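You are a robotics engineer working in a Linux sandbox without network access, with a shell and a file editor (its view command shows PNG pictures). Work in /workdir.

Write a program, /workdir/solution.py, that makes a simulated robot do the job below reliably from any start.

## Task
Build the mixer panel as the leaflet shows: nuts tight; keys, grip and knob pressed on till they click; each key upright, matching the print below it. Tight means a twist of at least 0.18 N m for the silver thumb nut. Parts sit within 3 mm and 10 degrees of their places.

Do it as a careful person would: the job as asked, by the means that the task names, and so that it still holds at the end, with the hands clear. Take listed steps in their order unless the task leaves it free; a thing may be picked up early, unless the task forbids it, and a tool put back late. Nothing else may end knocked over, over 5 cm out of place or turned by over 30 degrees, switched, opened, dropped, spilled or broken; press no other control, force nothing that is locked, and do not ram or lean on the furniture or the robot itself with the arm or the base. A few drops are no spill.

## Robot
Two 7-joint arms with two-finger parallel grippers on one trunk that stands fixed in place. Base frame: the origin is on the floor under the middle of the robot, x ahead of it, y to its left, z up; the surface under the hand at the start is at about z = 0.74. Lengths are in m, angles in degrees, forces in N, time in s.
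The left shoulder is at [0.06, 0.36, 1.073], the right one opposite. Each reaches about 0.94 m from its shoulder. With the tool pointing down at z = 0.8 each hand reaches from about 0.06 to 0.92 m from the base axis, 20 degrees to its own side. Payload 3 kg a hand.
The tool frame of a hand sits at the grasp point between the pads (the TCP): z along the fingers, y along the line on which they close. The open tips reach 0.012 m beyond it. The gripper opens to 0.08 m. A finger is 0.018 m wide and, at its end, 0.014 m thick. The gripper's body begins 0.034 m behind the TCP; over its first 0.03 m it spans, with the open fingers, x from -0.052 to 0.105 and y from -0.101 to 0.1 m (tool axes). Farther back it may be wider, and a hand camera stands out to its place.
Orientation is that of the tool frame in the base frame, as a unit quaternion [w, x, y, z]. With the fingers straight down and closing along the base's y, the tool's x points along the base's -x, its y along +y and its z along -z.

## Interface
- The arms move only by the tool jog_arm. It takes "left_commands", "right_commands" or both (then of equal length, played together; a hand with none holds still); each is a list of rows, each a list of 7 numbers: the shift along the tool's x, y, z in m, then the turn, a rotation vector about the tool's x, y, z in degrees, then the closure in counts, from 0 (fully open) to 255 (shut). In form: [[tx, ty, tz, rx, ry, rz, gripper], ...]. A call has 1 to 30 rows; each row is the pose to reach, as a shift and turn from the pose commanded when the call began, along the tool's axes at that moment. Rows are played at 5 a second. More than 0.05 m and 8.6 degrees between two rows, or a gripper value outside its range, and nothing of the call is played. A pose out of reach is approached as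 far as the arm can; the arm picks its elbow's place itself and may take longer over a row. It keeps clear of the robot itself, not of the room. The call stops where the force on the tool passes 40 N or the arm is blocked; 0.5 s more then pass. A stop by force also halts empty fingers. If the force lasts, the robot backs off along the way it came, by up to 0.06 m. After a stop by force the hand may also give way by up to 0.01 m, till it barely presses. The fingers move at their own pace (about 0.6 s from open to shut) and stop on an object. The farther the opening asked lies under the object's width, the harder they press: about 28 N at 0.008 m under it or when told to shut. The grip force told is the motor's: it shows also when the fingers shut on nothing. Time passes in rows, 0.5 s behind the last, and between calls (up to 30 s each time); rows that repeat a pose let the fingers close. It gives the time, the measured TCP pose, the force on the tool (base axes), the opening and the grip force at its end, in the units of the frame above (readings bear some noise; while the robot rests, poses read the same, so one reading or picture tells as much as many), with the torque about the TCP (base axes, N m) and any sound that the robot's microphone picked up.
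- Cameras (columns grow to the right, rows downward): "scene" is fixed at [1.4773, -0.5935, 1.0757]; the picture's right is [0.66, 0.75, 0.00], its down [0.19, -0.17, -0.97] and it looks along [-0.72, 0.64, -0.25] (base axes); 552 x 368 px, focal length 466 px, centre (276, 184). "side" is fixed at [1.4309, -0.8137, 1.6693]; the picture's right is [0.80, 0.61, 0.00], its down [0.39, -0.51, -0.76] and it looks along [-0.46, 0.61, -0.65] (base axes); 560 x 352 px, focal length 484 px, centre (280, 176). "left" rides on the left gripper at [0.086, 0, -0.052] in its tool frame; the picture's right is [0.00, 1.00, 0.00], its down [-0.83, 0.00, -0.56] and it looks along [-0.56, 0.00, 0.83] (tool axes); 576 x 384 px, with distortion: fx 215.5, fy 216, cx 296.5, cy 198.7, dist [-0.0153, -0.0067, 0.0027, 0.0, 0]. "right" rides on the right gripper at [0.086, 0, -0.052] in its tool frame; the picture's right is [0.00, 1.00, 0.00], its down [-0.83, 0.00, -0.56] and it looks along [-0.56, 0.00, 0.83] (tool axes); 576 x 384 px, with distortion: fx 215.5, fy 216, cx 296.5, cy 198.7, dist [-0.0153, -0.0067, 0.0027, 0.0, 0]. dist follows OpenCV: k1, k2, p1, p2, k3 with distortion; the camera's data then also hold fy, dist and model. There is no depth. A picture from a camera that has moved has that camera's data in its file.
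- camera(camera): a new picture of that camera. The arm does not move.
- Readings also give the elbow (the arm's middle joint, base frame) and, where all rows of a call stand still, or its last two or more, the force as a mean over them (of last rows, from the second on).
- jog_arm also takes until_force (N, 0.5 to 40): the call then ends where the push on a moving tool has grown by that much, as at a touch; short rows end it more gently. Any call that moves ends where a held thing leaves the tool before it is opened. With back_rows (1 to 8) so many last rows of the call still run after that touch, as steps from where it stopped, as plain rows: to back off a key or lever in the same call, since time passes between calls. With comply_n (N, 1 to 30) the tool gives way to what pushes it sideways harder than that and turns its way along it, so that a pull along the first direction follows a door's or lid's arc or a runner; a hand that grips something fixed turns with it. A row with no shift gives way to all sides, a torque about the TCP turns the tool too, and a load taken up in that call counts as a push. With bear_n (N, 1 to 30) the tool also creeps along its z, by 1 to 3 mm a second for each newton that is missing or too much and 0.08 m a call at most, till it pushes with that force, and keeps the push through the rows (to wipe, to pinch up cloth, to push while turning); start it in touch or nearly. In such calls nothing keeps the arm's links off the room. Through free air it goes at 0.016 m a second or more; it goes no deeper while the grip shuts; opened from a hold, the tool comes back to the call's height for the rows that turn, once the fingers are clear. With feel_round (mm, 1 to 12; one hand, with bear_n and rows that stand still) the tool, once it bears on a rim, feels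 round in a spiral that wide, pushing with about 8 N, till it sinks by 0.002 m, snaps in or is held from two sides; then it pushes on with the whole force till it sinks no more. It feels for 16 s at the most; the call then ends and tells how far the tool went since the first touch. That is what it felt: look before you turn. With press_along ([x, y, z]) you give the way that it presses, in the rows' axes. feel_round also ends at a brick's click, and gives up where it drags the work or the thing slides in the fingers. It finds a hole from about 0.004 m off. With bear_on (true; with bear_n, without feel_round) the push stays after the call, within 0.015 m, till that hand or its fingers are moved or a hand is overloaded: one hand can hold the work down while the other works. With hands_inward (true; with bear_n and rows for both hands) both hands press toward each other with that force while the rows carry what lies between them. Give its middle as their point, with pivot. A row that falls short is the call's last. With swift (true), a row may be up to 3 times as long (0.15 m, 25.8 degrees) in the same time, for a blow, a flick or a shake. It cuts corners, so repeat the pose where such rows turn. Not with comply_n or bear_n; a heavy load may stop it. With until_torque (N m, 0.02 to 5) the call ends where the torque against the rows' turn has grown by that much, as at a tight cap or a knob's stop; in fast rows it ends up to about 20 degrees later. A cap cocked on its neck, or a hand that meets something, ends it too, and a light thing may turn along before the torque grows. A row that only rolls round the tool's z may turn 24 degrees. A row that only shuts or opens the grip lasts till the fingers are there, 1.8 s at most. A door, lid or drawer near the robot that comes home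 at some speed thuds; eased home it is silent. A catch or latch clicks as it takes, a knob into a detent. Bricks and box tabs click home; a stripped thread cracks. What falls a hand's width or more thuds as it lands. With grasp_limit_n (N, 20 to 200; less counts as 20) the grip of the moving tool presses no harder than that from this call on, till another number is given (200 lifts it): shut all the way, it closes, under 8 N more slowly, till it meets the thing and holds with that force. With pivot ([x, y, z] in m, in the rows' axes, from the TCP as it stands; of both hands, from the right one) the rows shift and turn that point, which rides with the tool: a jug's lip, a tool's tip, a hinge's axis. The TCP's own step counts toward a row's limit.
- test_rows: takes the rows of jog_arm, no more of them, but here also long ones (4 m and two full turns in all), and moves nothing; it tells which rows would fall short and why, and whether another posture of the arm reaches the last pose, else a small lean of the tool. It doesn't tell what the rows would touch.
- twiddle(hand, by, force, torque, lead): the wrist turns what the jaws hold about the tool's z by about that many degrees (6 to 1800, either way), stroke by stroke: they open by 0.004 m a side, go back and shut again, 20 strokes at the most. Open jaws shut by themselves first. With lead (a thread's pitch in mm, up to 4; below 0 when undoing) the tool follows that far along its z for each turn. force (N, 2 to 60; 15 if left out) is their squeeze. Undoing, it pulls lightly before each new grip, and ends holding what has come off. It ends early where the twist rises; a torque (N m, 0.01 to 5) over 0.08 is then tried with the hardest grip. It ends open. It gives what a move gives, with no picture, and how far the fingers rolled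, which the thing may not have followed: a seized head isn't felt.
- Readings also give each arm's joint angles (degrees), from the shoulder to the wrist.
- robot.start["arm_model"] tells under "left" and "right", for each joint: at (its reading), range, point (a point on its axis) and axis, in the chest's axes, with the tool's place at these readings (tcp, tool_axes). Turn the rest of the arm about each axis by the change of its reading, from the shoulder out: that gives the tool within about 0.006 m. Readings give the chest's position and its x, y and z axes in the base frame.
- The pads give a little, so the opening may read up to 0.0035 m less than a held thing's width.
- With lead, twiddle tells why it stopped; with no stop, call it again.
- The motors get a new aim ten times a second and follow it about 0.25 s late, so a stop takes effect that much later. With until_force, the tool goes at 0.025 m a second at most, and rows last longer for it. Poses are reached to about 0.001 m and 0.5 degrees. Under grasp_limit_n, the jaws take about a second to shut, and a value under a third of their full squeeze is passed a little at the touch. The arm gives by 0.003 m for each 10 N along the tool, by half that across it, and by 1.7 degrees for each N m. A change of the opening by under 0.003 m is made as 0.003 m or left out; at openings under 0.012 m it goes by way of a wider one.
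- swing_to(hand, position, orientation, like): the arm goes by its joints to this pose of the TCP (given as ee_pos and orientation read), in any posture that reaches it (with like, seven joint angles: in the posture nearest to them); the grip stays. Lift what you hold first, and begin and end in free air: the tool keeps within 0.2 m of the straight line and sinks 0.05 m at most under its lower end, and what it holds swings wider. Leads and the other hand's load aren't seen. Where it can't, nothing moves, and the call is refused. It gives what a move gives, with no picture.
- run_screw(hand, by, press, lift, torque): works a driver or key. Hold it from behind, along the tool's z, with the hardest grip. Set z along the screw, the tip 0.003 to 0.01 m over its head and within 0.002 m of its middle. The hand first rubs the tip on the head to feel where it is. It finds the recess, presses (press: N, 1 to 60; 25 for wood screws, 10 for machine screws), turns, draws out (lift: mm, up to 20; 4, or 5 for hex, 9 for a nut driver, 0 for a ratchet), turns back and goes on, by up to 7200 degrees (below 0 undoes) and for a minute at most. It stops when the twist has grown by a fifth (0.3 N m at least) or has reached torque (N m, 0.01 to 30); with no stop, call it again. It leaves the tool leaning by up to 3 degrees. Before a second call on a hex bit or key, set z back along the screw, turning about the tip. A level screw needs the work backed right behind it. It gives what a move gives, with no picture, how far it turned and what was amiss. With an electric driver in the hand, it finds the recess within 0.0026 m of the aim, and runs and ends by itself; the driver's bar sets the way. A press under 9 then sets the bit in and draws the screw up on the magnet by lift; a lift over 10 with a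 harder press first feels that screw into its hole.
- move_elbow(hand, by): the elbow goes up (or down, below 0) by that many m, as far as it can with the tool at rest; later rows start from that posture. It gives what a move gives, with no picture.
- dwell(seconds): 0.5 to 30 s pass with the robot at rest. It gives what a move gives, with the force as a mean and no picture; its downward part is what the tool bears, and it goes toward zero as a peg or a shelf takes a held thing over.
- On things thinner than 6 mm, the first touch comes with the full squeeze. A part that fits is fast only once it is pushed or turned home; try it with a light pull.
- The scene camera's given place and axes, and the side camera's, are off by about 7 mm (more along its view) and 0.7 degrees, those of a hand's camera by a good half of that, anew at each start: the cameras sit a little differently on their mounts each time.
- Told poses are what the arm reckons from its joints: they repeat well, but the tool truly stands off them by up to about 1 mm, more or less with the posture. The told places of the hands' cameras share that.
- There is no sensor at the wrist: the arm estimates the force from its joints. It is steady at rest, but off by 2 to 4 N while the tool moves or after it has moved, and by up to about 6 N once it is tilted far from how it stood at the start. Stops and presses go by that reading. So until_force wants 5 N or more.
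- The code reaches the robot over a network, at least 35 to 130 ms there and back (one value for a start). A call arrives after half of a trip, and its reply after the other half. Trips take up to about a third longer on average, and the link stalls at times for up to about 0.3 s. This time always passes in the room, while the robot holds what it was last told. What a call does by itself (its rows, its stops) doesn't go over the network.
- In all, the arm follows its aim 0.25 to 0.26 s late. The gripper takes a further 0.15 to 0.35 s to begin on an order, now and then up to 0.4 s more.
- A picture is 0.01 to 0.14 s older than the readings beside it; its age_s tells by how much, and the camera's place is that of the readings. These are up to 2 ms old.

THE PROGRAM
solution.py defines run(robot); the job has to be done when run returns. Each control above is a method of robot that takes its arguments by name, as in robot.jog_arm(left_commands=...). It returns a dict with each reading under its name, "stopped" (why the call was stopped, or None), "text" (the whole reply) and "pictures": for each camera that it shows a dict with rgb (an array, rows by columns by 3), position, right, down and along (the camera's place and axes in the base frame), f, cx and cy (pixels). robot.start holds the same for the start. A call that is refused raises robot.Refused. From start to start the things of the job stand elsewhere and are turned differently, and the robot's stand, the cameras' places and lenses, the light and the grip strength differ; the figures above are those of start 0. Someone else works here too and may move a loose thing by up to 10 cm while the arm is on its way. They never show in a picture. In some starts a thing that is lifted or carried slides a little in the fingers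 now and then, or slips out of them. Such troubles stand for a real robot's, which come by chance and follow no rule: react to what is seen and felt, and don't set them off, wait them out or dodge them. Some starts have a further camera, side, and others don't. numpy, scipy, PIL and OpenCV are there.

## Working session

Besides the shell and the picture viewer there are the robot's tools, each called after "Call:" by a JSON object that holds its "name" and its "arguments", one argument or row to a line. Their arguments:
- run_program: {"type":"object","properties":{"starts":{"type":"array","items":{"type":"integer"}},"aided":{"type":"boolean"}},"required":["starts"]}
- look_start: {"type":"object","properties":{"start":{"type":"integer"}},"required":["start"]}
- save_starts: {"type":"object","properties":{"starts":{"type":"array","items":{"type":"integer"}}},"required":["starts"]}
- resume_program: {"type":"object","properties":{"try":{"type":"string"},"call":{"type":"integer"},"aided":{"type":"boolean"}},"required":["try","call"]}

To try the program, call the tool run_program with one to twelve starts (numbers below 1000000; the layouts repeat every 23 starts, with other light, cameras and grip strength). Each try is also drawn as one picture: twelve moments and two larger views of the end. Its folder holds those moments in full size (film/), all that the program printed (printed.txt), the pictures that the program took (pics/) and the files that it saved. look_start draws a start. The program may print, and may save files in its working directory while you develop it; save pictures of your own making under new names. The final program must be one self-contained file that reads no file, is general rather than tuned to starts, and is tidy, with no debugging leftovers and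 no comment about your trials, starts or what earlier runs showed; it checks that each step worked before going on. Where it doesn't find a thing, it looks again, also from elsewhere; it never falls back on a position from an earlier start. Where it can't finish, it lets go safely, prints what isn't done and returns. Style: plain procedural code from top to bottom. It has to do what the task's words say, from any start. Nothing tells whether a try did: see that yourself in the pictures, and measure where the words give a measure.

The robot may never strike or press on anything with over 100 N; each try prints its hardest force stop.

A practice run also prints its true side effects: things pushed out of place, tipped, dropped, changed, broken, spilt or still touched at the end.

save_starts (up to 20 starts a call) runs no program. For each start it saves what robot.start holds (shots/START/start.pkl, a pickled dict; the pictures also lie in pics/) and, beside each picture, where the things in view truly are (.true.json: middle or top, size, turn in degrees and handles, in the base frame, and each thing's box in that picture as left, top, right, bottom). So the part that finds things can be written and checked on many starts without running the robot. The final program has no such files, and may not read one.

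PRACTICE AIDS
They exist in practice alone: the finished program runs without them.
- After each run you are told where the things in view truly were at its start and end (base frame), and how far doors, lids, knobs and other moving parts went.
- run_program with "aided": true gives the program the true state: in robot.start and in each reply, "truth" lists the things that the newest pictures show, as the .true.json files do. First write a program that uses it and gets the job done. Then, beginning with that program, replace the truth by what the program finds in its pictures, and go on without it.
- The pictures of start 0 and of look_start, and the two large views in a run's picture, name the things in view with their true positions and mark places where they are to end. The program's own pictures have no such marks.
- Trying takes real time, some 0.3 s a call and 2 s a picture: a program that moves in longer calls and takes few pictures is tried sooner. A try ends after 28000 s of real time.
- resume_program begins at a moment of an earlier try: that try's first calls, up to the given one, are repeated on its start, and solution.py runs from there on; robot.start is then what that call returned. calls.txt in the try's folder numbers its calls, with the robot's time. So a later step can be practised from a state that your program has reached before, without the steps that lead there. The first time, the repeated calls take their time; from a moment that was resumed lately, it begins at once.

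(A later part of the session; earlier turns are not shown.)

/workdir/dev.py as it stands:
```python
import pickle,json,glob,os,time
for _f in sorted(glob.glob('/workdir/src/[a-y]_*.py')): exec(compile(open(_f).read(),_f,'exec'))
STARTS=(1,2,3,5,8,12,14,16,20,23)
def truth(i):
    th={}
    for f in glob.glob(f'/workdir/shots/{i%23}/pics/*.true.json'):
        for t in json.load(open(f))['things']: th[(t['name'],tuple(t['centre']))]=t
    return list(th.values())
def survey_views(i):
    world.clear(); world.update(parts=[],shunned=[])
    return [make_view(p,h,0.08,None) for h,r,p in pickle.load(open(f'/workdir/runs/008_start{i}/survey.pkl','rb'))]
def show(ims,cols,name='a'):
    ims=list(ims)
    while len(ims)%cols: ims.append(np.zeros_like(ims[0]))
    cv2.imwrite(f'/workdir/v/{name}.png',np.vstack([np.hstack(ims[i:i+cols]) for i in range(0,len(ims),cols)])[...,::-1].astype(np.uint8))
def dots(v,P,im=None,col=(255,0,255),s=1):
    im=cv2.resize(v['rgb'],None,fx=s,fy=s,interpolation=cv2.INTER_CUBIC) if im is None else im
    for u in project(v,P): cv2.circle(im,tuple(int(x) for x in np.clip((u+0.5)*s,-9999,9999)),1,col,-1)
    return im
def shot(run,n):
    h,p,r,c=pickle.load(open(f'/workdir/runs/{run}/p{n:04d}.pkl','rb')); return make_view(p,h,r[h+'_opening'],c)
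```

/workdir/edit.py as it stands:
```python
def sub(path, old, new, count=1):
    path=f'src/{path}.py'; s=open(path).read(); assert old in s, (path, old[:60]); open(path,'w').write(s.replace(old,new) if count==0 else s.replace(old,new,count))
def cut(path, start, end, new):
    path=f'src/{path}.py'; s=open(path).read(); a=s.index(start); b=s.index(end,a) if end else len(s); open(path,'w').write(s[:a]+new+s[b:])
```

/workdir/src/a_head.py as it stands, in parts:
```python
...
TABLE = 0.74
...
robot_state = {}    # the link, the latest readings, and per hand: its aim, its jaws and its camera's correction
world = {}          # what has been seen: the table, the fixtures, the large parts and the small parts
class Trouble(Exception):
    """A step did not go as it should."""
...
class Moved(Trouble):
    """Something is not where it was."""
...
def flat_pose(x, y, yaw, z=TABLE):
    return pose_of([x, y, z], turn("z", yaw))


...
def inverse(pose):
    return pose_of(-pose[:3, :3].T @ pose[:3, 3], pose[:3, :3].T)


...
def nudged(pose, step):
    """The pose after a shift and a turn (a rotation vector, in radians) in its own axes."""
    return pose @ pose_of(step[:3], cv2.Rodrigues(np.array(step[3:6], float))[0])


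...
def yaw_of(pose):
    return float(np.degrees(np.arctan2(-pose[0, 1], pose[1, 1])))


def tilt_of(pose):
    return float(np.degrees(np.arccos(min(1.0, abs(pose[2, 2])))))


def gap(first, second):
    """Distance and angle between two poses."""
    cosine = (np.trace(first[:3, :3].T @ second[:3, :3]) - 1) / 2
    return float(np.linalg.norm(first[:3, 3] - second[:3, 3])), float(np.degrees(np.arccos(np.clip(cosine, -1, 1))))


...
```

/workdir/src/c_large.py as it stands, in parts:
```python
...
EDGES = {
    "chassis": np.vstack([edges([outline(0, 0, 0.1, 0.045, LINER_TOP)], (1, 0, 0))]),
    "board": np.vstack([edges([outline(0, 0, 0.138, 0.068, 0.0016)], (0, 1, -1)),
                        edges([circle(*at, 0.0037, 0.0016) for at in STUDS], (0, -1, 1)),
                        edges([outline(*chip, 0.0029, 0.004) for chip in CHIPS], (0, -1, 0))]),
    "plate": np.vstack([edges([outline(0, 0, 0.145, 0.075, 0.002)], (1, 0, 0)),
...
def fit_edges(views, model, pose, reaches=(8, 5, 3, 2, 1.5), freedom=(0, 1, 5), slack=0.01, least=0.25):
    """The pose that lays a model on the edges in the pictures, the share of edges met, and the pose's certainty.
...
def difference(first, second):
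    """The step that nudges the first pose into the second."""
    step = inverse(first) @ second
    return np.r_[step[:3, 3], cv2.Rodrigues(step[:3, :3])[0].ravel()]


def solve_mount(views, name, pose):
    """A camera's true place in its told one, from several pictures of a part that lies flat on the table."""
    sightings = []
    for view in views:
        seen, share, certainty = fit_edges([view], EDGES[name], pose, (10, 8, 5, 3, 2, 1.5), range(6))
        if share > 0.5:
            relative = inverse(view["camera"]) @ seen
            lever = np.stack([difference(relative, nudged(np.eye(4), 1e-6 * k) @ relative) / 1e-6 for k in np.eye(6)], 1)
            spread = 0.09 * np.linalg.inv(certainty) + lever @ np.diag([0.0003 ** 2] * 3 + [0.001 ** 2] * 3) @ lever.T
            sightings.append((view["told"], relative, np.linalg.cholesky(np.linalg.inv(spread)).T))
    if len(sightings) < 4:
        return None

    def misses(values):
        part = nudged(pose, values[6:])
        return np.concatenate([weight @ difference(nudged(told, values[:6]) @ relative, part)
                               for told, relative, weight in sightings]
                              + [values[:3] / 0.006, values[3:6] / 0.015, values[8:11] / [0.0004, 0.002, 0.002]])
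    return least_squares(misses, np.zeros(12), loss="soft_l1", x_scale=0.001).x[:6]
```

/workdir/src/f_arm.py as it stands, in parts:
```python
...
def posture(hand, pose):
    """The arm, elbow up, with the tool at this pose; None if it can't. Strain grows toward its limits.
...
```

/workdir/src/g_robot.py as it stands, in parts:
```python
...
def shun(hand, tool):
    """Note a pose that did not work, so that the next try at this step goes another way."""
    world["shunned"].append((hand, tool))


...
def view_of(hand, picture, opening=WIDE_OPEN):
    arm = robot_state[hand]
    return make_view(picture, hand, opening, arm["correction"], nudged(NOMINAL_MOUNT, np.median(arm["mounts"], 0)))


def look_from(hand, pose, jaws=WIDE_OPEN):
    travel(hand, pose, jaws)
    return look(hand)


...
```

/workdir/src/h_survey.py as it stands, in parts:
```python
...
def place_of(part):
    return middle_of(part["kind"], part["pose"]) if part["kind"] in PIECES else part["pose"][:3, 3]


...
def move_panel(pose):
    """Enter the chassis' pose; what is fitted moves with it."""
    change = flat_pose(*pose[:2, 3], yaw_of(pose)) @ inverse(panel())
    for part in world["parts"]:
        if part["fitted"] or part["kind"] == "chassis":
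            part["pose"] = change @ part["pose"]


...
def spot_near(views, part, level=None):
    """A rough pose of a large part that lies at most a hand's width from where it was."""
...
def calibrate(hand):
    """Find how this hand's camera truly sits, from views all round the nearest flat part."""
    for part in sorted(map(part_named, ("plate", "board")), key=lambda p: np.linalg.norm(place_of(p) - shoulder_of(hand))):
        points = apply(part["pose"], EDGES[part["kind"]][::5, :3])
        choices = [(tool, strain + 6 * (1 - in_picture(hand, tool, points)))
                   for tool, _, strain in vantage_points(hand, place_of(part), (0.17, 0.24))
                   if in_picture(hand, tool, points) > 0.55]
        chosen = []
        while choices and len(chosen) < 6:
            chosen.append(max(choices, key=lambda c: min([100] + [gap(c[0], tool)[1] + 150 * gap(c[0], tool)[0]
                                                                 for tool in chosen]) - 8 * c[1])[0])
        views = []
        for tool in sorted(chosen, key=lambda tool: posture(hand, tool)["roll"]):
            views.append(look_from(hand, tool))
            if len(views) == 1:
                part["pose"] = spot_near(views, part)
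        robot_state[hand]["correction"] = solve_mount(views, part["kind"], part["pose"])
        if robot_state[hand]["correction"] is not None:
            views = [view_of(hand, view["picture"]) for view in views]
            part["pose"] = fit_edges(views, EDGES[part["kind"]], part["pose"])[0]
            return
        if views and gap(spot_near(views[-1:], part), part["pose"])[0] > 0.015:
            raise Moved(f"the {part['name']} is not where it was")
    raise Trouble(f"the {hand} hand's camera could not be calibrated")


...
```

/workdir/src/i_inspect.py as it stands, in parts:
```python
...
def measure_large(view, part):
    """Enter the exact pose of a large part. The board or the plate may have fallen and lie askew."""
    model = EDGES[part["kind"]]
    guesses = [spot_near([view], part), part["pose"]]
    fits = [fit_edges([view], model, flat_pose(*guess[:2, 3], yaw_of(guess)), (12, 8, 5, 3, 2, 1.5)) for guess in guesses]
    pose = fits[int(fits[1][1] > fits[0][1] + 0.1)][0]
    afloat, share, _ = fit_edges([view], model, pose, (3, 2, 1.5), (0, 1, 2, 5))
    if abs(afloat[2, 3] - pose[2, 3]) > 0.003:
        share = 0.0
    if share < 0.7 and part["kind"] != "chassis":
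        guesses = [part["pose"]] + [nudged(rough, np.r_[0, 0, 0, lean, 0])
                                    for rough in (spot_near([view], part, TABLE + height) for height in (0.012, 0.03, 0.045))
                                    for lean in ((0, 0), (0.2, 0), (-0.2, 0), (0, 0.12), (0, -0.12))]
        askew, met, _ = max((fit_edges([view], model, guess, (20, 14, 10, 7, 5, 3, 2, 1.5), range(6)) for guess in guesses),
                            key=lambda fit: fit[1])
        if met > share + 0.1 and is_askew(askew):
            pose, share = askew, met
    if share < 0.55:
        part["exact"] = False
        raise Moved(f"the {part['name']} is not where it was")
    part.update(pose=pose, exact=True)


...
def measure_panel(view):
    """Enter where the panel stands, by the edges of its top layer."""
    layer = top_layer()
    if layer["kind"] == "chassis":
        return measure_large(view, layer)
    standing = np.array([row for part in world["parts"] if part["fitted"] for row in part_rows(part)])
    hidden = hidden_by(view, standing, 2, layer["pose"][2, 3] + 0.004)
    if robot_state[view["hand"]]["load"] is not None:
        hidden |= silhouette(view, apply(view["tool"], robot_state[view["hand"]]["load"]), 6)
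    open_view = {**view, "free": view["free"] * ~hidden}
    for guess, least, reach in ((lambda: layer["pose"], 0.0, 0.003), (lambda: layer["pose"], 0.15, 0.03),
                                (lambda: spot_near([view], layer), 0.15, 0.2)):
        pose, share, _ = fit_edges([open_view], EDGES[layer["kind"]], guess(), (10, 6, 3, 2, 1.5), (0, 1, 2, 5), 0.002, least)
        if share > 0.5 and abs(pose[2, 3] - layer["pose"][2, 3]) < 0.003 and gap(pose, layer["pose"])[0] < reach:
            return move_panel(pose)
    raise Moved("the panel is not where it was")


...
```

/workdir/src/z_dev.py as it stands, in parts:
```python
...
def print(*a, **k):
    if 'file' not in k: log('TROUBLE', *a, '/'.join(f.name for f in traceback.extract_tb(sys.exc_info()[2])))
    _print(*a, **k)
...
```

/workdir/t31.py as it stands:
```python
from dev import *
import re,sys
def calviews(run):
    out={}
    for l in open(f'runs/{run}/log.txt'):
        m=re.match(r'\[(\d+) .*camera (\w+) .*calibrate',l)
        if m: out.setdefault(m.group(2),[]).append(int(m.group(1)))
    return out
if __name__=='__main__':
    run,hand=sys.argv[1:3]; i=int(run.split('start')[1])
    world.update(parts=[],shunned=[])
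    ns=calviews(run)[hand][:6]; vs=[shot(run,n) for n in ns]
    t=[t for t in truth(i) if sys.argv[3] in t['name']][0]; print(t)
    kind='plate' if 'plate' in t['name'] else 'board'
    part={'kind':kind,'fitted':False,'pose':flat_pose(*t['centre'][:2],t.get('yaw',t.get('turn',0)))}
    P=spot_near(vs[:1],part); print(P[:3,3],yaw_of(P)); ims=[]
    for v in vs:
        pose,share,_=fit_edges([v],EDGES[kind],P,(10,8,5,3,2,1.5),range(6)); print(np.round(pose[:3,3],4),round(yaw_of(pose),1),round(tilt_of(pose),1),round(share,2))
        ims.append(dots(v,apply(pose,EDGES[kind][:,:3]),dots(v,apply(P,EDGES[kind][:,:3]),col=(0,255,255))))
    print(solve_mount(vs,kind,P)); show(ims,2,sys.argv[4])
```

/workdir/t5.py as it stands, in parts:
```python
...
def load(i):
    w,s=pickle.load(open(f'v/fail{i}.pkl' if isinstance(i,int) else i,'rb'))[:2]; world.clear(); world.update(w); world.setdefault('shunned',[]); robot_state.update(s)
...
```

```bash
cd /workdir && cat > t35.py <<'E'
from t31 import *
for run,h in (('024_start30','right'),('024_start37','right'),('024_start42','right'),('024_start32','right')):
    cv=calviews(run); w,s,_=pickle.load(open(f'runs/{run}/cp_1.pkl','rb'))
    world.clear(); world.update(w); c=s[h]['correction']
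    vs=[shot(run,n) for n in cv[h][-6:]]
    part=min(map(part_named,('plate','board')),key=lambda p:np.linalg.norm(place_of(p)[:2]-vs[0]['told'][:2,3]))
    print(run,part['kind'])
    for n,v in zip(cv[h][-6:],vs):
        _,p,r,_=pickle.load(open(f'runs/{run}/p{n:04d}.pkl','rb'))
        v['camera']=nudged(v['told'],c)
        pose,share,_=fit_edges([v],EDGES[part['kind']],part['pose'],(10,8,5,3,2,1.5),range(6))
        print('  ',np.round(difference(flat_pose(*part['pose'][:2,3],yaw_of(part['pose'])),pose)*1000,1),round(share,2),'age',p.get('age_s'),'yaw',round(yaw_of(v['tool'])),'tilt',round(tilt_of(v['tool'])),np.round(v['tool'][:3,3],3),r[h+'_joint angles'])
E
python3 t35.py; for s in 42 37 32 24 43; do echo $s; grep -B3 ">> lower" runs/024_start$s/log.txt | grep -E "jog_arm|>> lower" | awk '/jog_arm/{h=$4} />> lower/{printf "%s %s; ", h, $5}'; echo; done
```

```text
024_start30 board
   [-0.4 -0.1  2.2 -0.5  2.9 -3.2] 1.0 age 0.056 yaw -180 tilt 0 [ 0.784 -0.417  0.912] [-17.5, 42.7, 17.4, 81.2, -13.8, 58.3, -177.2]
   [ 0.1  0.2  2.3  0.3  4.9 -1.5] 1.0 age 0.057 yaw 80 tilt 0 [ 0.779 -0.42   0.912] [-5.3, 40.3, 0.8, 83.1, -0.8, 56.5, -84.0]
   [-0.2 -0.7  2.4 -1.   2.  -4.6] 1.0 age 0.042 yaw 120 tilt 35 [ 0.701 -0.28   0.859] [24.7, 32.4, -13.6, 110.4, -47.1, 36.9, -67.9]
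   [ 0.2 -0.5  1.6  0.1  1.4 -3.7] 0.96 age 0.046 yaw 0 tilt 18 [ 0.678 -0.417  0.852] [5.3, 27.3, -8.5, 123.7, 21.0, 11.8, -21.4]
   [ 0.   0.   2.3 -0.1  3.1 -1.3] 1.0 age 0.038 yaw -60 tilt 0 [ 0.777 -0.412  0.912] [18.5, 44.0, -29.7, 83.3, 23.6, 58.7, 43.4]
   [-0.   0.1  2.5  1.   2.2  0.5] 1.0 age 0.034 yaw -120 tilt 35 [ 0.732 -0.499  0.884] [1.0, 38.2, -22.7, 97.6, 62.1, 56.9, 62.8]
024_start37 plate
   [-0.1 -0.4  1.2  0.4 -0.4 -1.5] 1.0 age 0.128 yaw -180 tilt 18 [ 0.666 -0.635  0.852] [-23.6, 45.4, 1.4, 81.2, -8.2, 70.4, -198.7]
   [ 0.1  0.2  1.1  0.4 -2.2  1. ] 1.0 age 0.128 yaw 120 tilt 0 [ 0.567 -0.639  0.911] [-22.9, 17.6, -5.9, 120.9, 2.6, 41.7, -150.5]
   [-0.4  0.1  1.4 -0.2 -2.7 -1.2] 1.0 age 0.131 yaw 40 tilt 18 [ 0.486 -0.7    0.852] [-29.5, 20.6, -11.3, 127.8, 39.5, 35.2, -113.4]
   [ 0.5  0.2  1.3 -0.9  1.6 -1.1] 1.0 age 0.107 yaw 20 tilt 35 [ 0.653 -0.603  0.883] [3.6, 50.7, -28.4, 75.4, -0.3, 85.5, -40.6]
   [-0.6 -0.1  1.9  0.6  1.7 -0.7] 0.97 age 0.123 yaw -60 tilt 0 [ 0.563 -0.632  0.911] [-0.1, 18.9, -28.8, 122.0, 13.6, 42.2, 22.4]
   [-0.2  0.   1.1 -1.1 -1.6  0.7] 1.0 age 0.109 yaw -140 tilt 35 [ 0.492 -0.697  0.882] [-17.3, 20.9, -29.1, 125.5, 61.9, 52.9, 48.6]
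024_start42 plate
   [ 0.2 -0.   0.8 -2.9 -1.3 -0.9] 1.0 age 0.038 yaw 140 tilt 0 [ 0.533 -0.562  0.911] [-7.1, 8.8, -15.9, 134.3, 4.0, 37.2, -165.9]
   [-0.   0.1  1.1 -0.5 -2.4 -0.2] 1.0 age 0.026 yaw 40 tilt 0 [ 0.527 -0.562  0.912] [0.3, 8.5, -23.5, 135.2, 5.3, 37.1, -67.3]
   [-0.3  1.1  1.5  1.  -0.6 -0.8] 0.97 age 0.022 yaw 80 tilt 35 [ 0.557 -0.405  0.859] [25.5, 19.6, -22.2, 130.4, -37.9, 47.2, -46.1]
   [-0.8 -0.2  1.  -2.5 -1.9 -0.3] 1.0 age 0.049 yaw -20 tilt 18 [ 0.435 -0.525  0.853] [-7.9, 6.2, -2.9, 157.0, 68.6, -2.8, -59.5]
   [-0.1  0.1  1.7 -2.1 -0.4  0.4] 1.0 age 0.033 yaw -40 tilt 35 [ 0.603 -0.62   0.883] [-8.9, 47.4, -26.7, 78.6, 22.9, 94.3, 0.4]
   [-0.1  0.6  0.7 -0.2 -1.1  0.4] 0.97 age 0.049 yaw -100 tilt 0 [ 0.531 -0.555  0.911] [23.3, 11.3, -45.3, 135.0, 13.7, 37.5, 67.6]
024_start32 board
   [ 0.3 -0.   0.  -2.  -0.9  0.3] 1.0 age 0.021 yaw 160 tilt 18 [ 0.88  -0.299  0.904] [-7.5, 56.1, 20.9, 64.2, -33.0, 48.6, -138.5]
   [-0.2  0.4 -0.1  0.9 -0.1  0.6] 0.99 age 0.024 yaw 120 tilt 35 [ 0.847 -0.179  0.859] [18.4, 63.2, 1.8, 54.6, -41.7, 62.0, -80.6]
   [ 0.  -0.3  0.1 -1.1 -1.1 -1.1] 0.93 age 0.048 yaw 60 tilt 18 [ 0.874 -0.403  0.853] [-15.3, 65.3, 17.9, 52.5, 0.4, 56.5, -68.9]
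   [-0.3  0.3  0.1 -1.6 -2.2  1. ] 0.96 age 0.035 yaw 0 tilt 18 [ 0.824 -0.316  0.852] [7.2, 46.6, -4.4, 87.9, 3.8, 27.8, 1.8]
   [-0.   0.  -0.1  0.6 -2.  -0.3] 1.0 age 0.03 yaw -40 tilt 18 [ 0.882 -0.279  0.902] [18.9, 60.5, -20.1, 55.5, 4.6, 54.0, 48.1]
   [-0.1 -0.1 -0.2  1.8  0.6 -0.9] 1.0 age 0.022 yaw -120 tilt 35 [ 0.847 -0.452  0.859] [-7.6, 56.3, -7.3, 67.7, 49.8, 55.3, 79.7]
42
left -0.1; right -0.3; right 12.6; right 5.8; right 9.5; right 5.8; right 0.7; right 0.8; right -0.0; right 6.6; left -0.2; left 4.8; right 0.8; right 0.9; right -0.4; right 0.8; left 0.8; left 0.9; left 0.0; left 3.9; left 0.0; left 1.0; right 3.4; right 0.4; right -0.5; right 13.1; 
37
left 0.1; right 14.4; right 6.2; right 6.2; right 11.9; right 11.5; right 0.5; left 0.6; left 0.8; left 0.7; left 0.7; right 0.5; left -0.3; left 0.3; left 0.5; left -0.0; left 0.1; left 7.4; right 11.6; right -0.2; right -0.4; right 12.6; 
32
left 0.9; right 0.0; right -0.2; right 0.0; left -0.1; right 0.1; left 0.4; left -0.1; left 0.1; left 0.4; right 0.2; right 0.0; left -1.2; left 6.1; left 5.8; left 6.1; left 0.1; left 11.7; right -0.1; left 1.1; left 0.8; right 0.6; right 0.1; right 7.3; right 0.1; right 0.6; right 0.1; right 0.6; right 0.1; right 6.8; right 0.7; right 0.3; right 0.6; right 3.2; left 0.0; left -0.2; left 4.1; 
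24
left -0.3; left -0.2; left 0.0; right 0.0; left 0.3; right 0.2; left -1.3; left 6.2; left 6.2; left 11.8; left 11.9; left 10.4; left 0.9; right 0.2; left 0.6; left 7.2; right 0.0; left 0.8; left 0.7; left 0.6; left 1.1; right 0.0; left 0.4; left 0.0; left 0.5; right -0.2; left 4.0; left 3.2; left 0.2; left 0.4; left 4.6; 
43
right 0.1; right -0.3; right 0.1; left -0.9; left -0.7; left -0.2; left 1.0; left 0.2; left -0.8; left -1.1; left -1.5; right 22.0; left 0.2; left 1.2; left -1.3; left 5.9; left 11.1; left 6.0; left 5.9; left 0.5; right 0.2; left 0.4; right 0.0; left 0.8; right -0.1; left 7.3; left 1.2; right -0.1; left 0.8; right -0.1; left 0.4; right -0.0; left 1.1; right 7.1; right 0.6; left 3.5; left -0.4; left 4.0; 
```

```bash
cd /workdir && cat src/l_fit.py src/m_small.py src/n_run.py
```

```text
# ---------------------------------------------------------------- fitting the board and the plate

SEAT_HEIGHT = {"chassis": 0.0, "board": 0.0183, "plate": 0.0274}
HOVER_HEIGHT = {"board": 0.052, "plate": 0.072}


def measure_in_hand(view, part):
    """Enter how a flat part sits between the fingers."""
    best = None
    for sag in (0, -0.06, 0.06):
        guess = nudged(view["tool"], [0, 0, 0, 0, sag, 0]) @ part["in_hand"]
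        pose, share, _ = fit_edges([view], EDGES[part["kind"]], guess, (16, 12, 8, 5, 3, 2, 1.5), range(6))
        if best is None or share > best[1]:
            best = (pose, share)
    if best[1] < 0.4:
        raise Trouble(f"the {part['name']} does not sit right in the hand")
    part["in_hand"] = inverse(view["tool"]) @ best[0]
    robot_state[part["held"]]["load"] = apply(part["in_hand"], shape_points(part["kind"]))


def fit_flat(name):
    """Lower the board or the plate over the studs."""
    part, height = part_named(name), SEAT_HEIGHT[name]
    if not lies_on_panel(part):
        bring_chassis()
    if not part["exact"]:
        inspect(part)
    plan = plan_flat(part, seat(0, 0, height))
    hand, hover = plan["hand"], HOVER_HEIGHT[name] - height
    if not lies_on_panel(part):
        inspect_panel([hand], plan["target"] @ plan["hold"])
    if gap(seat(0, 0, height), plan["target"])[0] > 0.01:
        raise Moved("the panel is not where it was")
    take(part, plan)
    travel(hand, raised(seat(0, 0, height) @ plan["hold"], hover + 0.008))
    measure_in_hand(look(hand), part)
    tool = seat(0, 0, height) @ inverse(part["in_hand"])
    slide(hand, raised(tool, hover))
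    settle(hand, raised(tool, hover))
    lower(hand, tool, 0.002)
    for width in (3, 5):
        if tcp(hand)[2, 3] - tool[2, 3] > 0.003 and is_held(part):
            bear_down(hand, 10, width)
    check_held(part)
    if tcp(hand)[2, 3] - tool[2, 3] > 0.003:
        raise Moved(f"the {name} does not go down over the studs")
    let_go(part)
    part.update(fitted=True, pose=seat(0, 0, height))
    try:
        inspect_panel([hand])
    except Moved:
        part.update(fitted=False, exact=False)
        raise


# ---------------------------------------------------------------- fitting the small parts

# Above the table: the top of the peg that a part goes on, and the part's underside when it is home.
PEG_TOP = {**dict.fromkeys(KEYS, 0.0375), "nut": STUD_TOP, "knob": 0.0425, "grip": 0.0645}
HOME = {**dict.fromkeys(KEYS, 0.028), "nut": 0.029, "knob": 0.028, "grip": 0.051}
NUT_TORQUE, THREAD_PITCH = 0.25, 1.0


def next_part(kind):
    """The loose part of this kind that lies nearest to the panel, seen from close by."""
    def nearest():
        for part in sorted(loose_parts(), key=lambda part: (part["kind"] != kind, np.linalg.norm(place_of(part) - panel()[:3, 3]))):
            if kind in LOOKALIKES.get(part["kind"], (part["kind"],)) and confirm(part) and part["kind"] == kind:
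                return part
        return None
    part = nearest()
    if part is None:
        search()
        part = nearest()
    for view in closer_looks(world.get("lost at", panel()[:3, 3])) if part is None else ():
        list_small([view], anew=False)
        part = nearest()
        if part is not None:
            break
    if part is None:
        raise Trouble(f"no {kind} part is in sight")
    if kind != "grip":
        set_upright(part)
    return part


def stand_up(part, zone, prices, then=None):
    """Roll a part a step toward standing on its foot, or else lay it where that can be done."""
    kind = part["kind"]
    roll = ROLLS[kind][roll_of(part["pose"])]

    def can_be_rolled(pose):
        return plan_carry(part, pose, [resting(kind, *middle_of(kind, pose)[:2], yaw, roll) for yaw in range(0, 360, 30)])
    return then and set_aside(part, zone, prices, then, roll) or set_aside(part, zone, prices, None, roll) \
        or set_aside(part, zone, prices, can_be_rolled) or set_aside(part, zone, prices)


def set_upright(part):
    """Right a small part that has fallen over."""
    zone = boxes_of([footprint_row("chassis", panel(), 0.012)])
    for _ in range(10):
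        if not confirm(part):
            raise Moved(f"a {part['kind']} part is not where it was")
        if is_upright(part["pose"]):
            return
        if not (stand_up(part, zone, prices_near(place_of(part))) or make_room_round(part, zone)):
            break
    raise NoWay(f"a {part['kind']} part can't be set upright")


def clear_common_ground(part, zone):
    """Move other parts off the best place for passing one over. Tells whether there were any."""
    spots = common_ground()
    if not len(spots):
        return False
    merits = np.minimum(distances(spots, zone).min(1) - 0.025, np.minimum(*(cell_values(work_margin(hand), spots) for hand in HANDS)))
    place = boxes_of([box_row(flat_pose(*spots[np.argmax(merits)][:2], 0), (0, 0, 0.025, 0.025, 0.02), 0)])
    others = [other for other in in_the_way(place) if other is not part]
    return any(not confirm(other) or set_aside(other, boxes_of(zone, place), prices_near(place_of(other))) for other in others)


def plan_small(part, target):
    """A plan to carry a small part to its place; it is stood up, turned or passed over first where it has to be."""
    kind, zone = part["kind"], boxes_of([footprint_row("chassis", panel(), 0.012)])
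    for _ in range(7):
        if not confirm(part):
            raise Moved(f"the {part['name']} is not where it was")
        putting = workable(part, ways_to_hold(kind, target, True), "target", twins(kind, target))
        if not putting:
            nearby = boxes_of([box_row(target, (0, 0, 0.07, 0.07, 0), 0)])
            if not in_the_way(nearby):
                break
            clear_out(nearby, zone)
            continue
        upright, place = is_upright(part["pose"]), place_of(part)
        plan = best_way(part, putting, "source", twins(kind, part["pose"])) if upright else None
        if plan is not None and plan["cost"] < putting[0]["cost"] + 4:
            return plan
        first, last = min(HANDS, key=lambda hand: stretch(hand, place)), putting[0]["hand"]

        def then(pose):
            after = best_way(part, putting, "source", twins(kind, flat_pose(*pose[:2, 3], yaw_of(pose))))
            return after is not None and (plan is None or after["cost"] < plan["cost"] - 1)
        if upright and set_aside(part, zone, prices_near(place, (first, last)), then):
            continue
        if plan is not None:
            return plan
        if not (upright and first != last and clear_common_ground(part, zone)
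                or (set_aside(part, zone, prices_near(place, (first,))) if upright else stand_up(part, zone, prices_near(place, (first,)), then))
                or make_room_round(part, zone)):
            break
    raise NoWay(f"no hand can bring the {part['name']} to its place")


def bring_over(part, place):
    """Take a small part and hold it right over its peg. Gives the tool's pose for when the part is home."""
    kind = part["kind"]
    plan = plan_small(part, seat(*place, HOME[kind]))
    hand, relative, hover = plan["hand"], inverse(panel()) @ plan["target"], PEG_TOP[kind] - HOME[kind] + 0.006
    if kind == "nut":
        inspect_panel([hand], plan["target"] @ plan["hold"])
    take(part, plan)
    travel(hand, raised(panel() @ relative @ plan["hold"], hover))
    if kind != "nut":
        measure_panel(look(hand))
    tool = panel() @ relative @ inverse(part["in_hand"])
    if gap(tcp(hand), raised(tool, hover))[0] > 0.005:
        travel(hand, raised(tool, hover))
    slide(hand, raised(tool, hover))
    settle(hand, raised(tool, hover))
    check_held(part)
    return tool


def ease_sideways(hand):
    """Give way to what pushes the tool sideways. Tells whether something clicked."""
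    push = reading(hand, "wrist_force") * [1, 1, 0]
    return np.linalg.norm(push) > 6 and clicked(slide(hand, shifted(tcp(hand), 0.0001 * push)))


def press_on(kind):
    """Put a key, the knob or the grip on its peg and press it till it clicks."""
    bring_chassis()
    part = next_part(kind)
    tool = bring_over(part, PLACES[part["name"]])
    hand = part["held"]
    lower(hand, tool, 0.004)
    for width in (3, 3, 5, 5):
        check_held(part)
        if clicked(robot_state["reply"]):
            break
        if tcp(hand)[2, 3] - tool[2, 3] > 0.005:
            bear_down(hand, 28, width)
        elif not ease_sideways(hand):
            bear_down(hand, 28 if width == 3 else 30)
    if not clicked(robot_state["reply"]):
        raise Trouble(f"the {part['name']} does not click")
    let_go(part)
    part.update(fitted=True, pose=tool @ part["in_hand"])


def put_nut_on(stud):
    """Slip a nut over a stud, down to the thread."""
    nut = next_part("nut")
    tool = bring_over(nut, stud)
    hand = nut["held"]
    if lower(hand, tool, 0.0) > 0.0095 and is_held(nut):
        bear_down(hand, 8, 3)
    check_held(nut)
    above = tcp(hand)[2, 3] - tool[2, 3]
    if above > 0.0095:
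        raise Trouble("the nut does not go over its stud")
    let_go(nut)
    nut.update(fitted=True, pose=seat(*stud, HOME["nut"] + above))


def screw_on(stud):
    """Put a nut on a stud and turn it tight."""
    bring_chassis()
    if nut_on(stud) is None:
        put_nut_on(stud)
    nut, opening = nut_on(stud), 2 * NUT_RADIUS + 0.012
    boxes, choices = obstacles(nut), []
    for hand, yaw in itertools.product(HANDS, range(0, 360, 20)):
        tools = [tool_pose(apply(nut["pose"], [0, 0, 0.019]), yaw + swing) for swing in range(-120, 121, 30)]
        if posture(hand, tools[4]):
            room = min(clearance(hand, raised(tool, -0.006), opening, boxes) for tool in tools if posture(hand, raised(tool, -0.006)))
            choices.append((posture(hand, tools[4])["strain"] + effort(hand, tools[4]) / 3 - 1000 * min(room, 0.002), hand, tools[4]))
    if not choices:
        raise NoWay("no hand can turn the nut")
    _, hand, tool = min(choices, key=lambda choice: choice[0])
    travel(hand, raised(tool, 0.025), opening)
    if slide(hand, tool, 0.005, until_force=14)["stopped"]:
        raise Moved("something is in the way at the nut")
    settle(hand, tool)
    wrist, rolled, lowest = reading(hand, "joint angles")[6], 0.0, TABLE + HOME["nut"] + 0.019
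    for _ in range(5):
        reply = note(robot_state["robot"].twiddle(hand=hand, by=1080, force=15, torque=NUT_TORQUE, lead=THREAD_PITCH))
        robot_state[hand]["aim"], rolled = tcp(hand), rolled + abs(reply.get("fingers rolled", 0.0))
        height = max(lowest, tool[2, 3] - rolled * THREAD_PITCH / 360000)
        if reply["stopped"]:
            break
        if abs(height - tcp(hand)[2, 3]) > 0.0015:
            slide(hand, raised(tcp(hand), height - tcp(hand)[2, 3]), jaws=opening)
    nut["pose"] = raised(nut["pose"], height - tool[2, 3])
    slide(hand, raised(tcp(hand), 0.04), 0.012, opening)
    unwind(hand, wrist)
    if "torque" not in str(reply["stopped"]):
        nut.update(fitted="nothing" not in str(reply["stopped"]), exact=False)
        raise Moved("the nut does not come tight")
    nut["tight"] = True


# ---------------------------------------------------------------- getting over trouble

def free_hand(hand):
    """Put back what the hand still holds, and lift it clear."""
    arm = robot_state[hand]
    arm["aim"] = tcp(hand)
    part = next((part for part in world["parts"] if part.get("held") == hand), None)
    if part is not None and is_held(part):
        if arm["aim"][2, 3] < TABLE + 0.09:
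            slide(hand, raised(arm["aim"], 0.03), 0.005)
        try:
            put_down(part, part["pose"])
        except Trouble:
            if is_held(part):
                raise
    if part is not None:
        if part["held"]:
            world.update({"lost at": tcp(hand)[:3, 3], "outdated": True, "check panel": part["kind"] in PIECES})
        part.update(held=None, exact=False)
        arm["load"] = None
    if arm["aim"][2, 3] < TABLE + 0.07:
        slide(hand, raised(arm["aim"], 0.04), 0.01)


def stray_on_panel(kept):
    """Where something lies on the panel that its last picture doesn't show; None if there is nothing."""
    view, layer = look_from(kept["view"]["hand"], kept["tool"]), top_layer()
    level = layer["pose"][2, 3] + (0.006 if layer["kind"] == "chassis" else 0.002)
    rows, columns = np.indices(view["free"].shape)
    points = on_plane(view, np.dstack([columns, rows]), level).reshape(*rows.shape, 3)
    before = project(kept["view"], apply(kept["panel"] @ inverse(panel()), points))
    change = np.log((view["smooth"] + 15) / (lookup(kept["view"]["smooth"], before) + 15))
    half = np.array(HALF_SIZE["chassis"])
    inside = silhouette(view, apply(layer["pose"], corners((*-half, 0), (*half, 0.02)))) \
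        & (view["free"] * lookup(kept["view"]["free"], before) > 0.99)
    change = np.abs(cv2.GaussianBlur(change - np.median(change[inside], 0), (0, 0), 1)).max(-1)
    labels, count = ndimage.label(ndimage.binary_closing((change > 0.15) & inside, iterations=3))
    if count:
        patch = ndimage.binary_fill_holes(labels == 1 + np.argmax(np.bincount(labels.ravel())[1:]))
        ground = on_plane(view, np.c_[columns[patch], rows[patch]], level + 0.009)[:, :2].astype(np.float32)
        (x, y), sides, _ = cv2.minAreaRect(1000 * ground)
        if 11 < min(sides) and max(sides) < 60 and within(*apply(inverse(panel()), [x / 1000, y / 1000, 0])[:2], (0, 0, *half)):
            return flat_pose(x / 1000, y / 1000, 0, level)
    return None


def clear_panel():
    """Put a small part that has fallen on the panel on the table."""
    strike_off([part for part in world["parts"] if part["kind"] == "stray"])
    pose = stray_on_panel(panel_picture()) if panel_picture() else None
    if pose is not None:
        stray = {"name": "fallen part", "kind": "stray", "pose": pose, "exact": True, "fitted": False}
        world["parts"].append(stray)
        if not set_aside(stray, boxes_of([footprint_row("chassis", panel(), 0.012)]), prices_near(place_of(stray))):
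            raise NoWay("a fallen part can't be taken off the panel")
        strike_off([stray])
    world["check panel"] = False


def attempt(step, *arguments):
    """Do a step; after trouble, free the hands, look where things are and try again."""
    world.update({"fixture margin": 0.005, "shunned": []})
    troubles = []
    while len(troubles) < 16 and not (troubles and troubles.count(troubles[-1]) >= 5):
        try:
            if world.get("check panel"):
                clear_panel()
            if world.get("outdated"):
                search()
            return step(*arguments)
        except Trouble as trouble:
            print(trouble)
            troubles.append(str(trouble))
            world["outdated"] = world.get("outdated") or isinstance(trouble, Moved) or len(troubles) % 2 == 0
            if isinstance(trouble, NoWay):
                world.update({"fixture margin": max(-0.005, world["fixture margin"] - 0.005), "margins": {}})
            for hand in HANDS:
                free_hand(hand)
    raise Trouble("giving up")


# ---------------------------------------------------------------- the job

def place_chassis():
    chassis = part_named("chassis")
    inspect_panel()
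    if not world.get("front known"):
        find_front(chassis)
    bring_chassis()


def run(robot):
    steps = [("calibrating the cameras", survey), ("placing the chassis", place_chassis)]
    steps += [(f"fitting the {name}", fit_flat, name) for name in ("board", "plate")]
    steps += [(f"tightening nut {number}", screw_on, stud) for number, stud in enumerate(STUDS, 1)]
    steps += [(f"pressing on a {kind} part", press_on, kind) for kind in COUNTS if kind != "nut" for _ in range(COUNTS[kind])]
    connect(robot)
    try:
        while steps:
            attempt(*steps[0][1:])
            steps.pop(0)
    except (Trouble, robot.Refused) as trouble:
        print(f"{trouble}. Not done: {', '.join(step[0] for step in steps)}.")
    for hand in HANDS:
        try:
            free_hand(hand)
            travel(hand, resting_pose(hand), make_room=False)
        except (Trouble, robot.Refused) as trouble:
            print(trouble)
```

```bash
cd /workdir && cat > e.py <<'E'
from edit import *
cut('c_large','def solve_mount(',None,'''def solve_mount(views, name, guesses):
    """A camera's true place in its told one, from several pictures of a part that lies flat on the table.

    The guesses are rough poses of the part, one for each picture.
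    """
    sightings = []
    for view, guess in zip(views, guesses):
        seen, share, certainty = max((fit_edges([view], EDGES[name], pose, (14, 10, 8, 5, 3, 2, 1.5), range(6))
                                      for pose in (guess, guesses[0])), key=lambda fit: fit[1])
        if share > 0.5:
            relative = inverse(view["camera"]) @ seen
            lever = np.stack([difference(relative, nudged(np.eye(4), 1e-6 * k) @ relative) / 1e-6 for k in np.eye(6)], 1)
            spread = 0.09 * np.linalg.inv(certainty) + lever @ np.diag([0.0005 ** 2] * 3 + [0.002 ** 2] * 3) @ lever.T
            sightings.append((view["told"], relative, np.linalg.cholesky(np.linalg.inv(spread)).T))
    if len(sightings) < 4:
        return None

    def misses(values):
        part = nudged(guesses[0], [*values[6:8], 0, 0, 0, values[8]])
        return np.concatenate([weight @ difference(nudged(told, values[:6]) @ relative, part)
                               for told, relative, weight in sightings] + [values[:3] / 0.008, values[3:6] / 0.015])
    fit = least_squares(misses, np.zeros(9), loss="soft_l1", x_scale=0.001)
    return fit.x[:6] if np.abs(fit.fun).max() < 8 else None
''')
cut('h_survey','''        views = []
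        for tool in sorted(chosen''','''    raise Trouble(f"the {hand} hand's camera''','''        views, guesses = [], []
        for tool in sorted(chosen, key=lambda tool: posture(hand, tool)["roll"]):
            views.append(look_from(hand, tool))
            guesses.append(spot_near(views[-1:], part))
        robot_state[hand]["correction"] = solve_mount(views, part["kind"], guesses)
        if robot_state[hand]["correction"] is not None:
            views = [view_of(hand, view["picture"]) for view in views]
            part["pose"] = fit_edges(views, EDGES[part["kind"]], spot_near(views, part))[0]
            return
        if any(gap(guess, part["pose"])[0] > 0.035 for guess in guesses[-1:]):
            raise Moved(f"the {part['name']} is not where it was")
''')
sub('i_inspect','''    afloat, share, _ = fit_edges([view], model, pose, (3, 2, 1.5), (0, 1, 2, 5))
    if abs(afloat[2, 3] - pose[2, 3]) > 0.003:
        share = 0.0
''','''    afloat, share, _ = fit_edges([view], model, pose, (8, 5, 3, 2, 1.5), (0, 1, 2, 5))
    pose = flat_pose(*afloat[:2, 3], yaw_of(afloat))
    if abs(afloat[2, 3] - TABLE) > 0.004:
        share = 0.0
''')
sub('i_inspect','''        part["exact"] = False
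        raise Moved(f"the {part['name']} is not where it was")
    part.update(pose=pose, exact=True)''','''        part["exact"] = False
        shun(view["hand"], view["tool"])
        raise Moved(f"the {part['name']} is not where it was")
    part.update(pose=pose, exact=True)''')
sub('i_inspect','''            return move_panel(pose)
    raise Moved''','''            return move_panel(pose)
    shun(view["hand"], view["tool"])
    raise Moved''')
E
python3 e.py; cat > t36.py <<'E'
from t31 import *
import glob
for d in sorted(glob.glob('runs/02[14]_start*')):
    run=d[5:]; cv=calviews(run); w,s,_=pickle.load(open(f'runs/{run}/cp_1.pkl' if os.path.exists(f'runs/{run}/cp_1.pkl') else f'runs/{run}/cp_end.pkl','rb'))
    for h in cv:
        world.clear(); world.update(w); c=s[h]['correction']
        vs=[shot(run,n) for n in cv[h][-6:]]
        part=min(map(part_named,('plate','board')),key=lambda p:np.linalg.norm(place_of(p)[:2]-vs[0]['told'][:2,3]))
        t0=time.time(); g=[spot_near([v],part) for v in vs]
        ls=least_squares; keep=[]
        def spy(*a,**k): keep.append(ls(*a,**k)); return keep[-1]
        least_squares=spy; x=solve_mount(vs,part['kind'],g); least_squares=ls
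        print(run,h,part['kind'],(len(keep[0].fun)-6)//6,'dc',None if c is None or x is None else np.round((x[:6]-c)*1000,1),'max',np.abs(keep[0].fun).max().round(1),'guess off',[round(gap(q,part['pose'])[0]*1000) for q in g],[round(gap(q,part['pose'])[1]) for q in g],round(time.time()-t0),flush=True)
E
python3 t36.py
```

```text
Traceback (most recent call last):
  File "/workdir/t36.py", line 13, in <module>
    print(run,h,part['kind'],(len(keep[0].fun)-6)//6,'dc',None if c is None or x is None else np.round((x[:6]-c)*1000,1),'max',np.abs(keep[0].fun).max().round(1),'guess off',[round(gap(q,part['pose'])[0]*1000) for q in g],[round(gap(q,part['pose'])[1]) for q in g],round(time.time()-t0),flush=True)
                                  ~~~~^^^
IndexError: list index out of range
```

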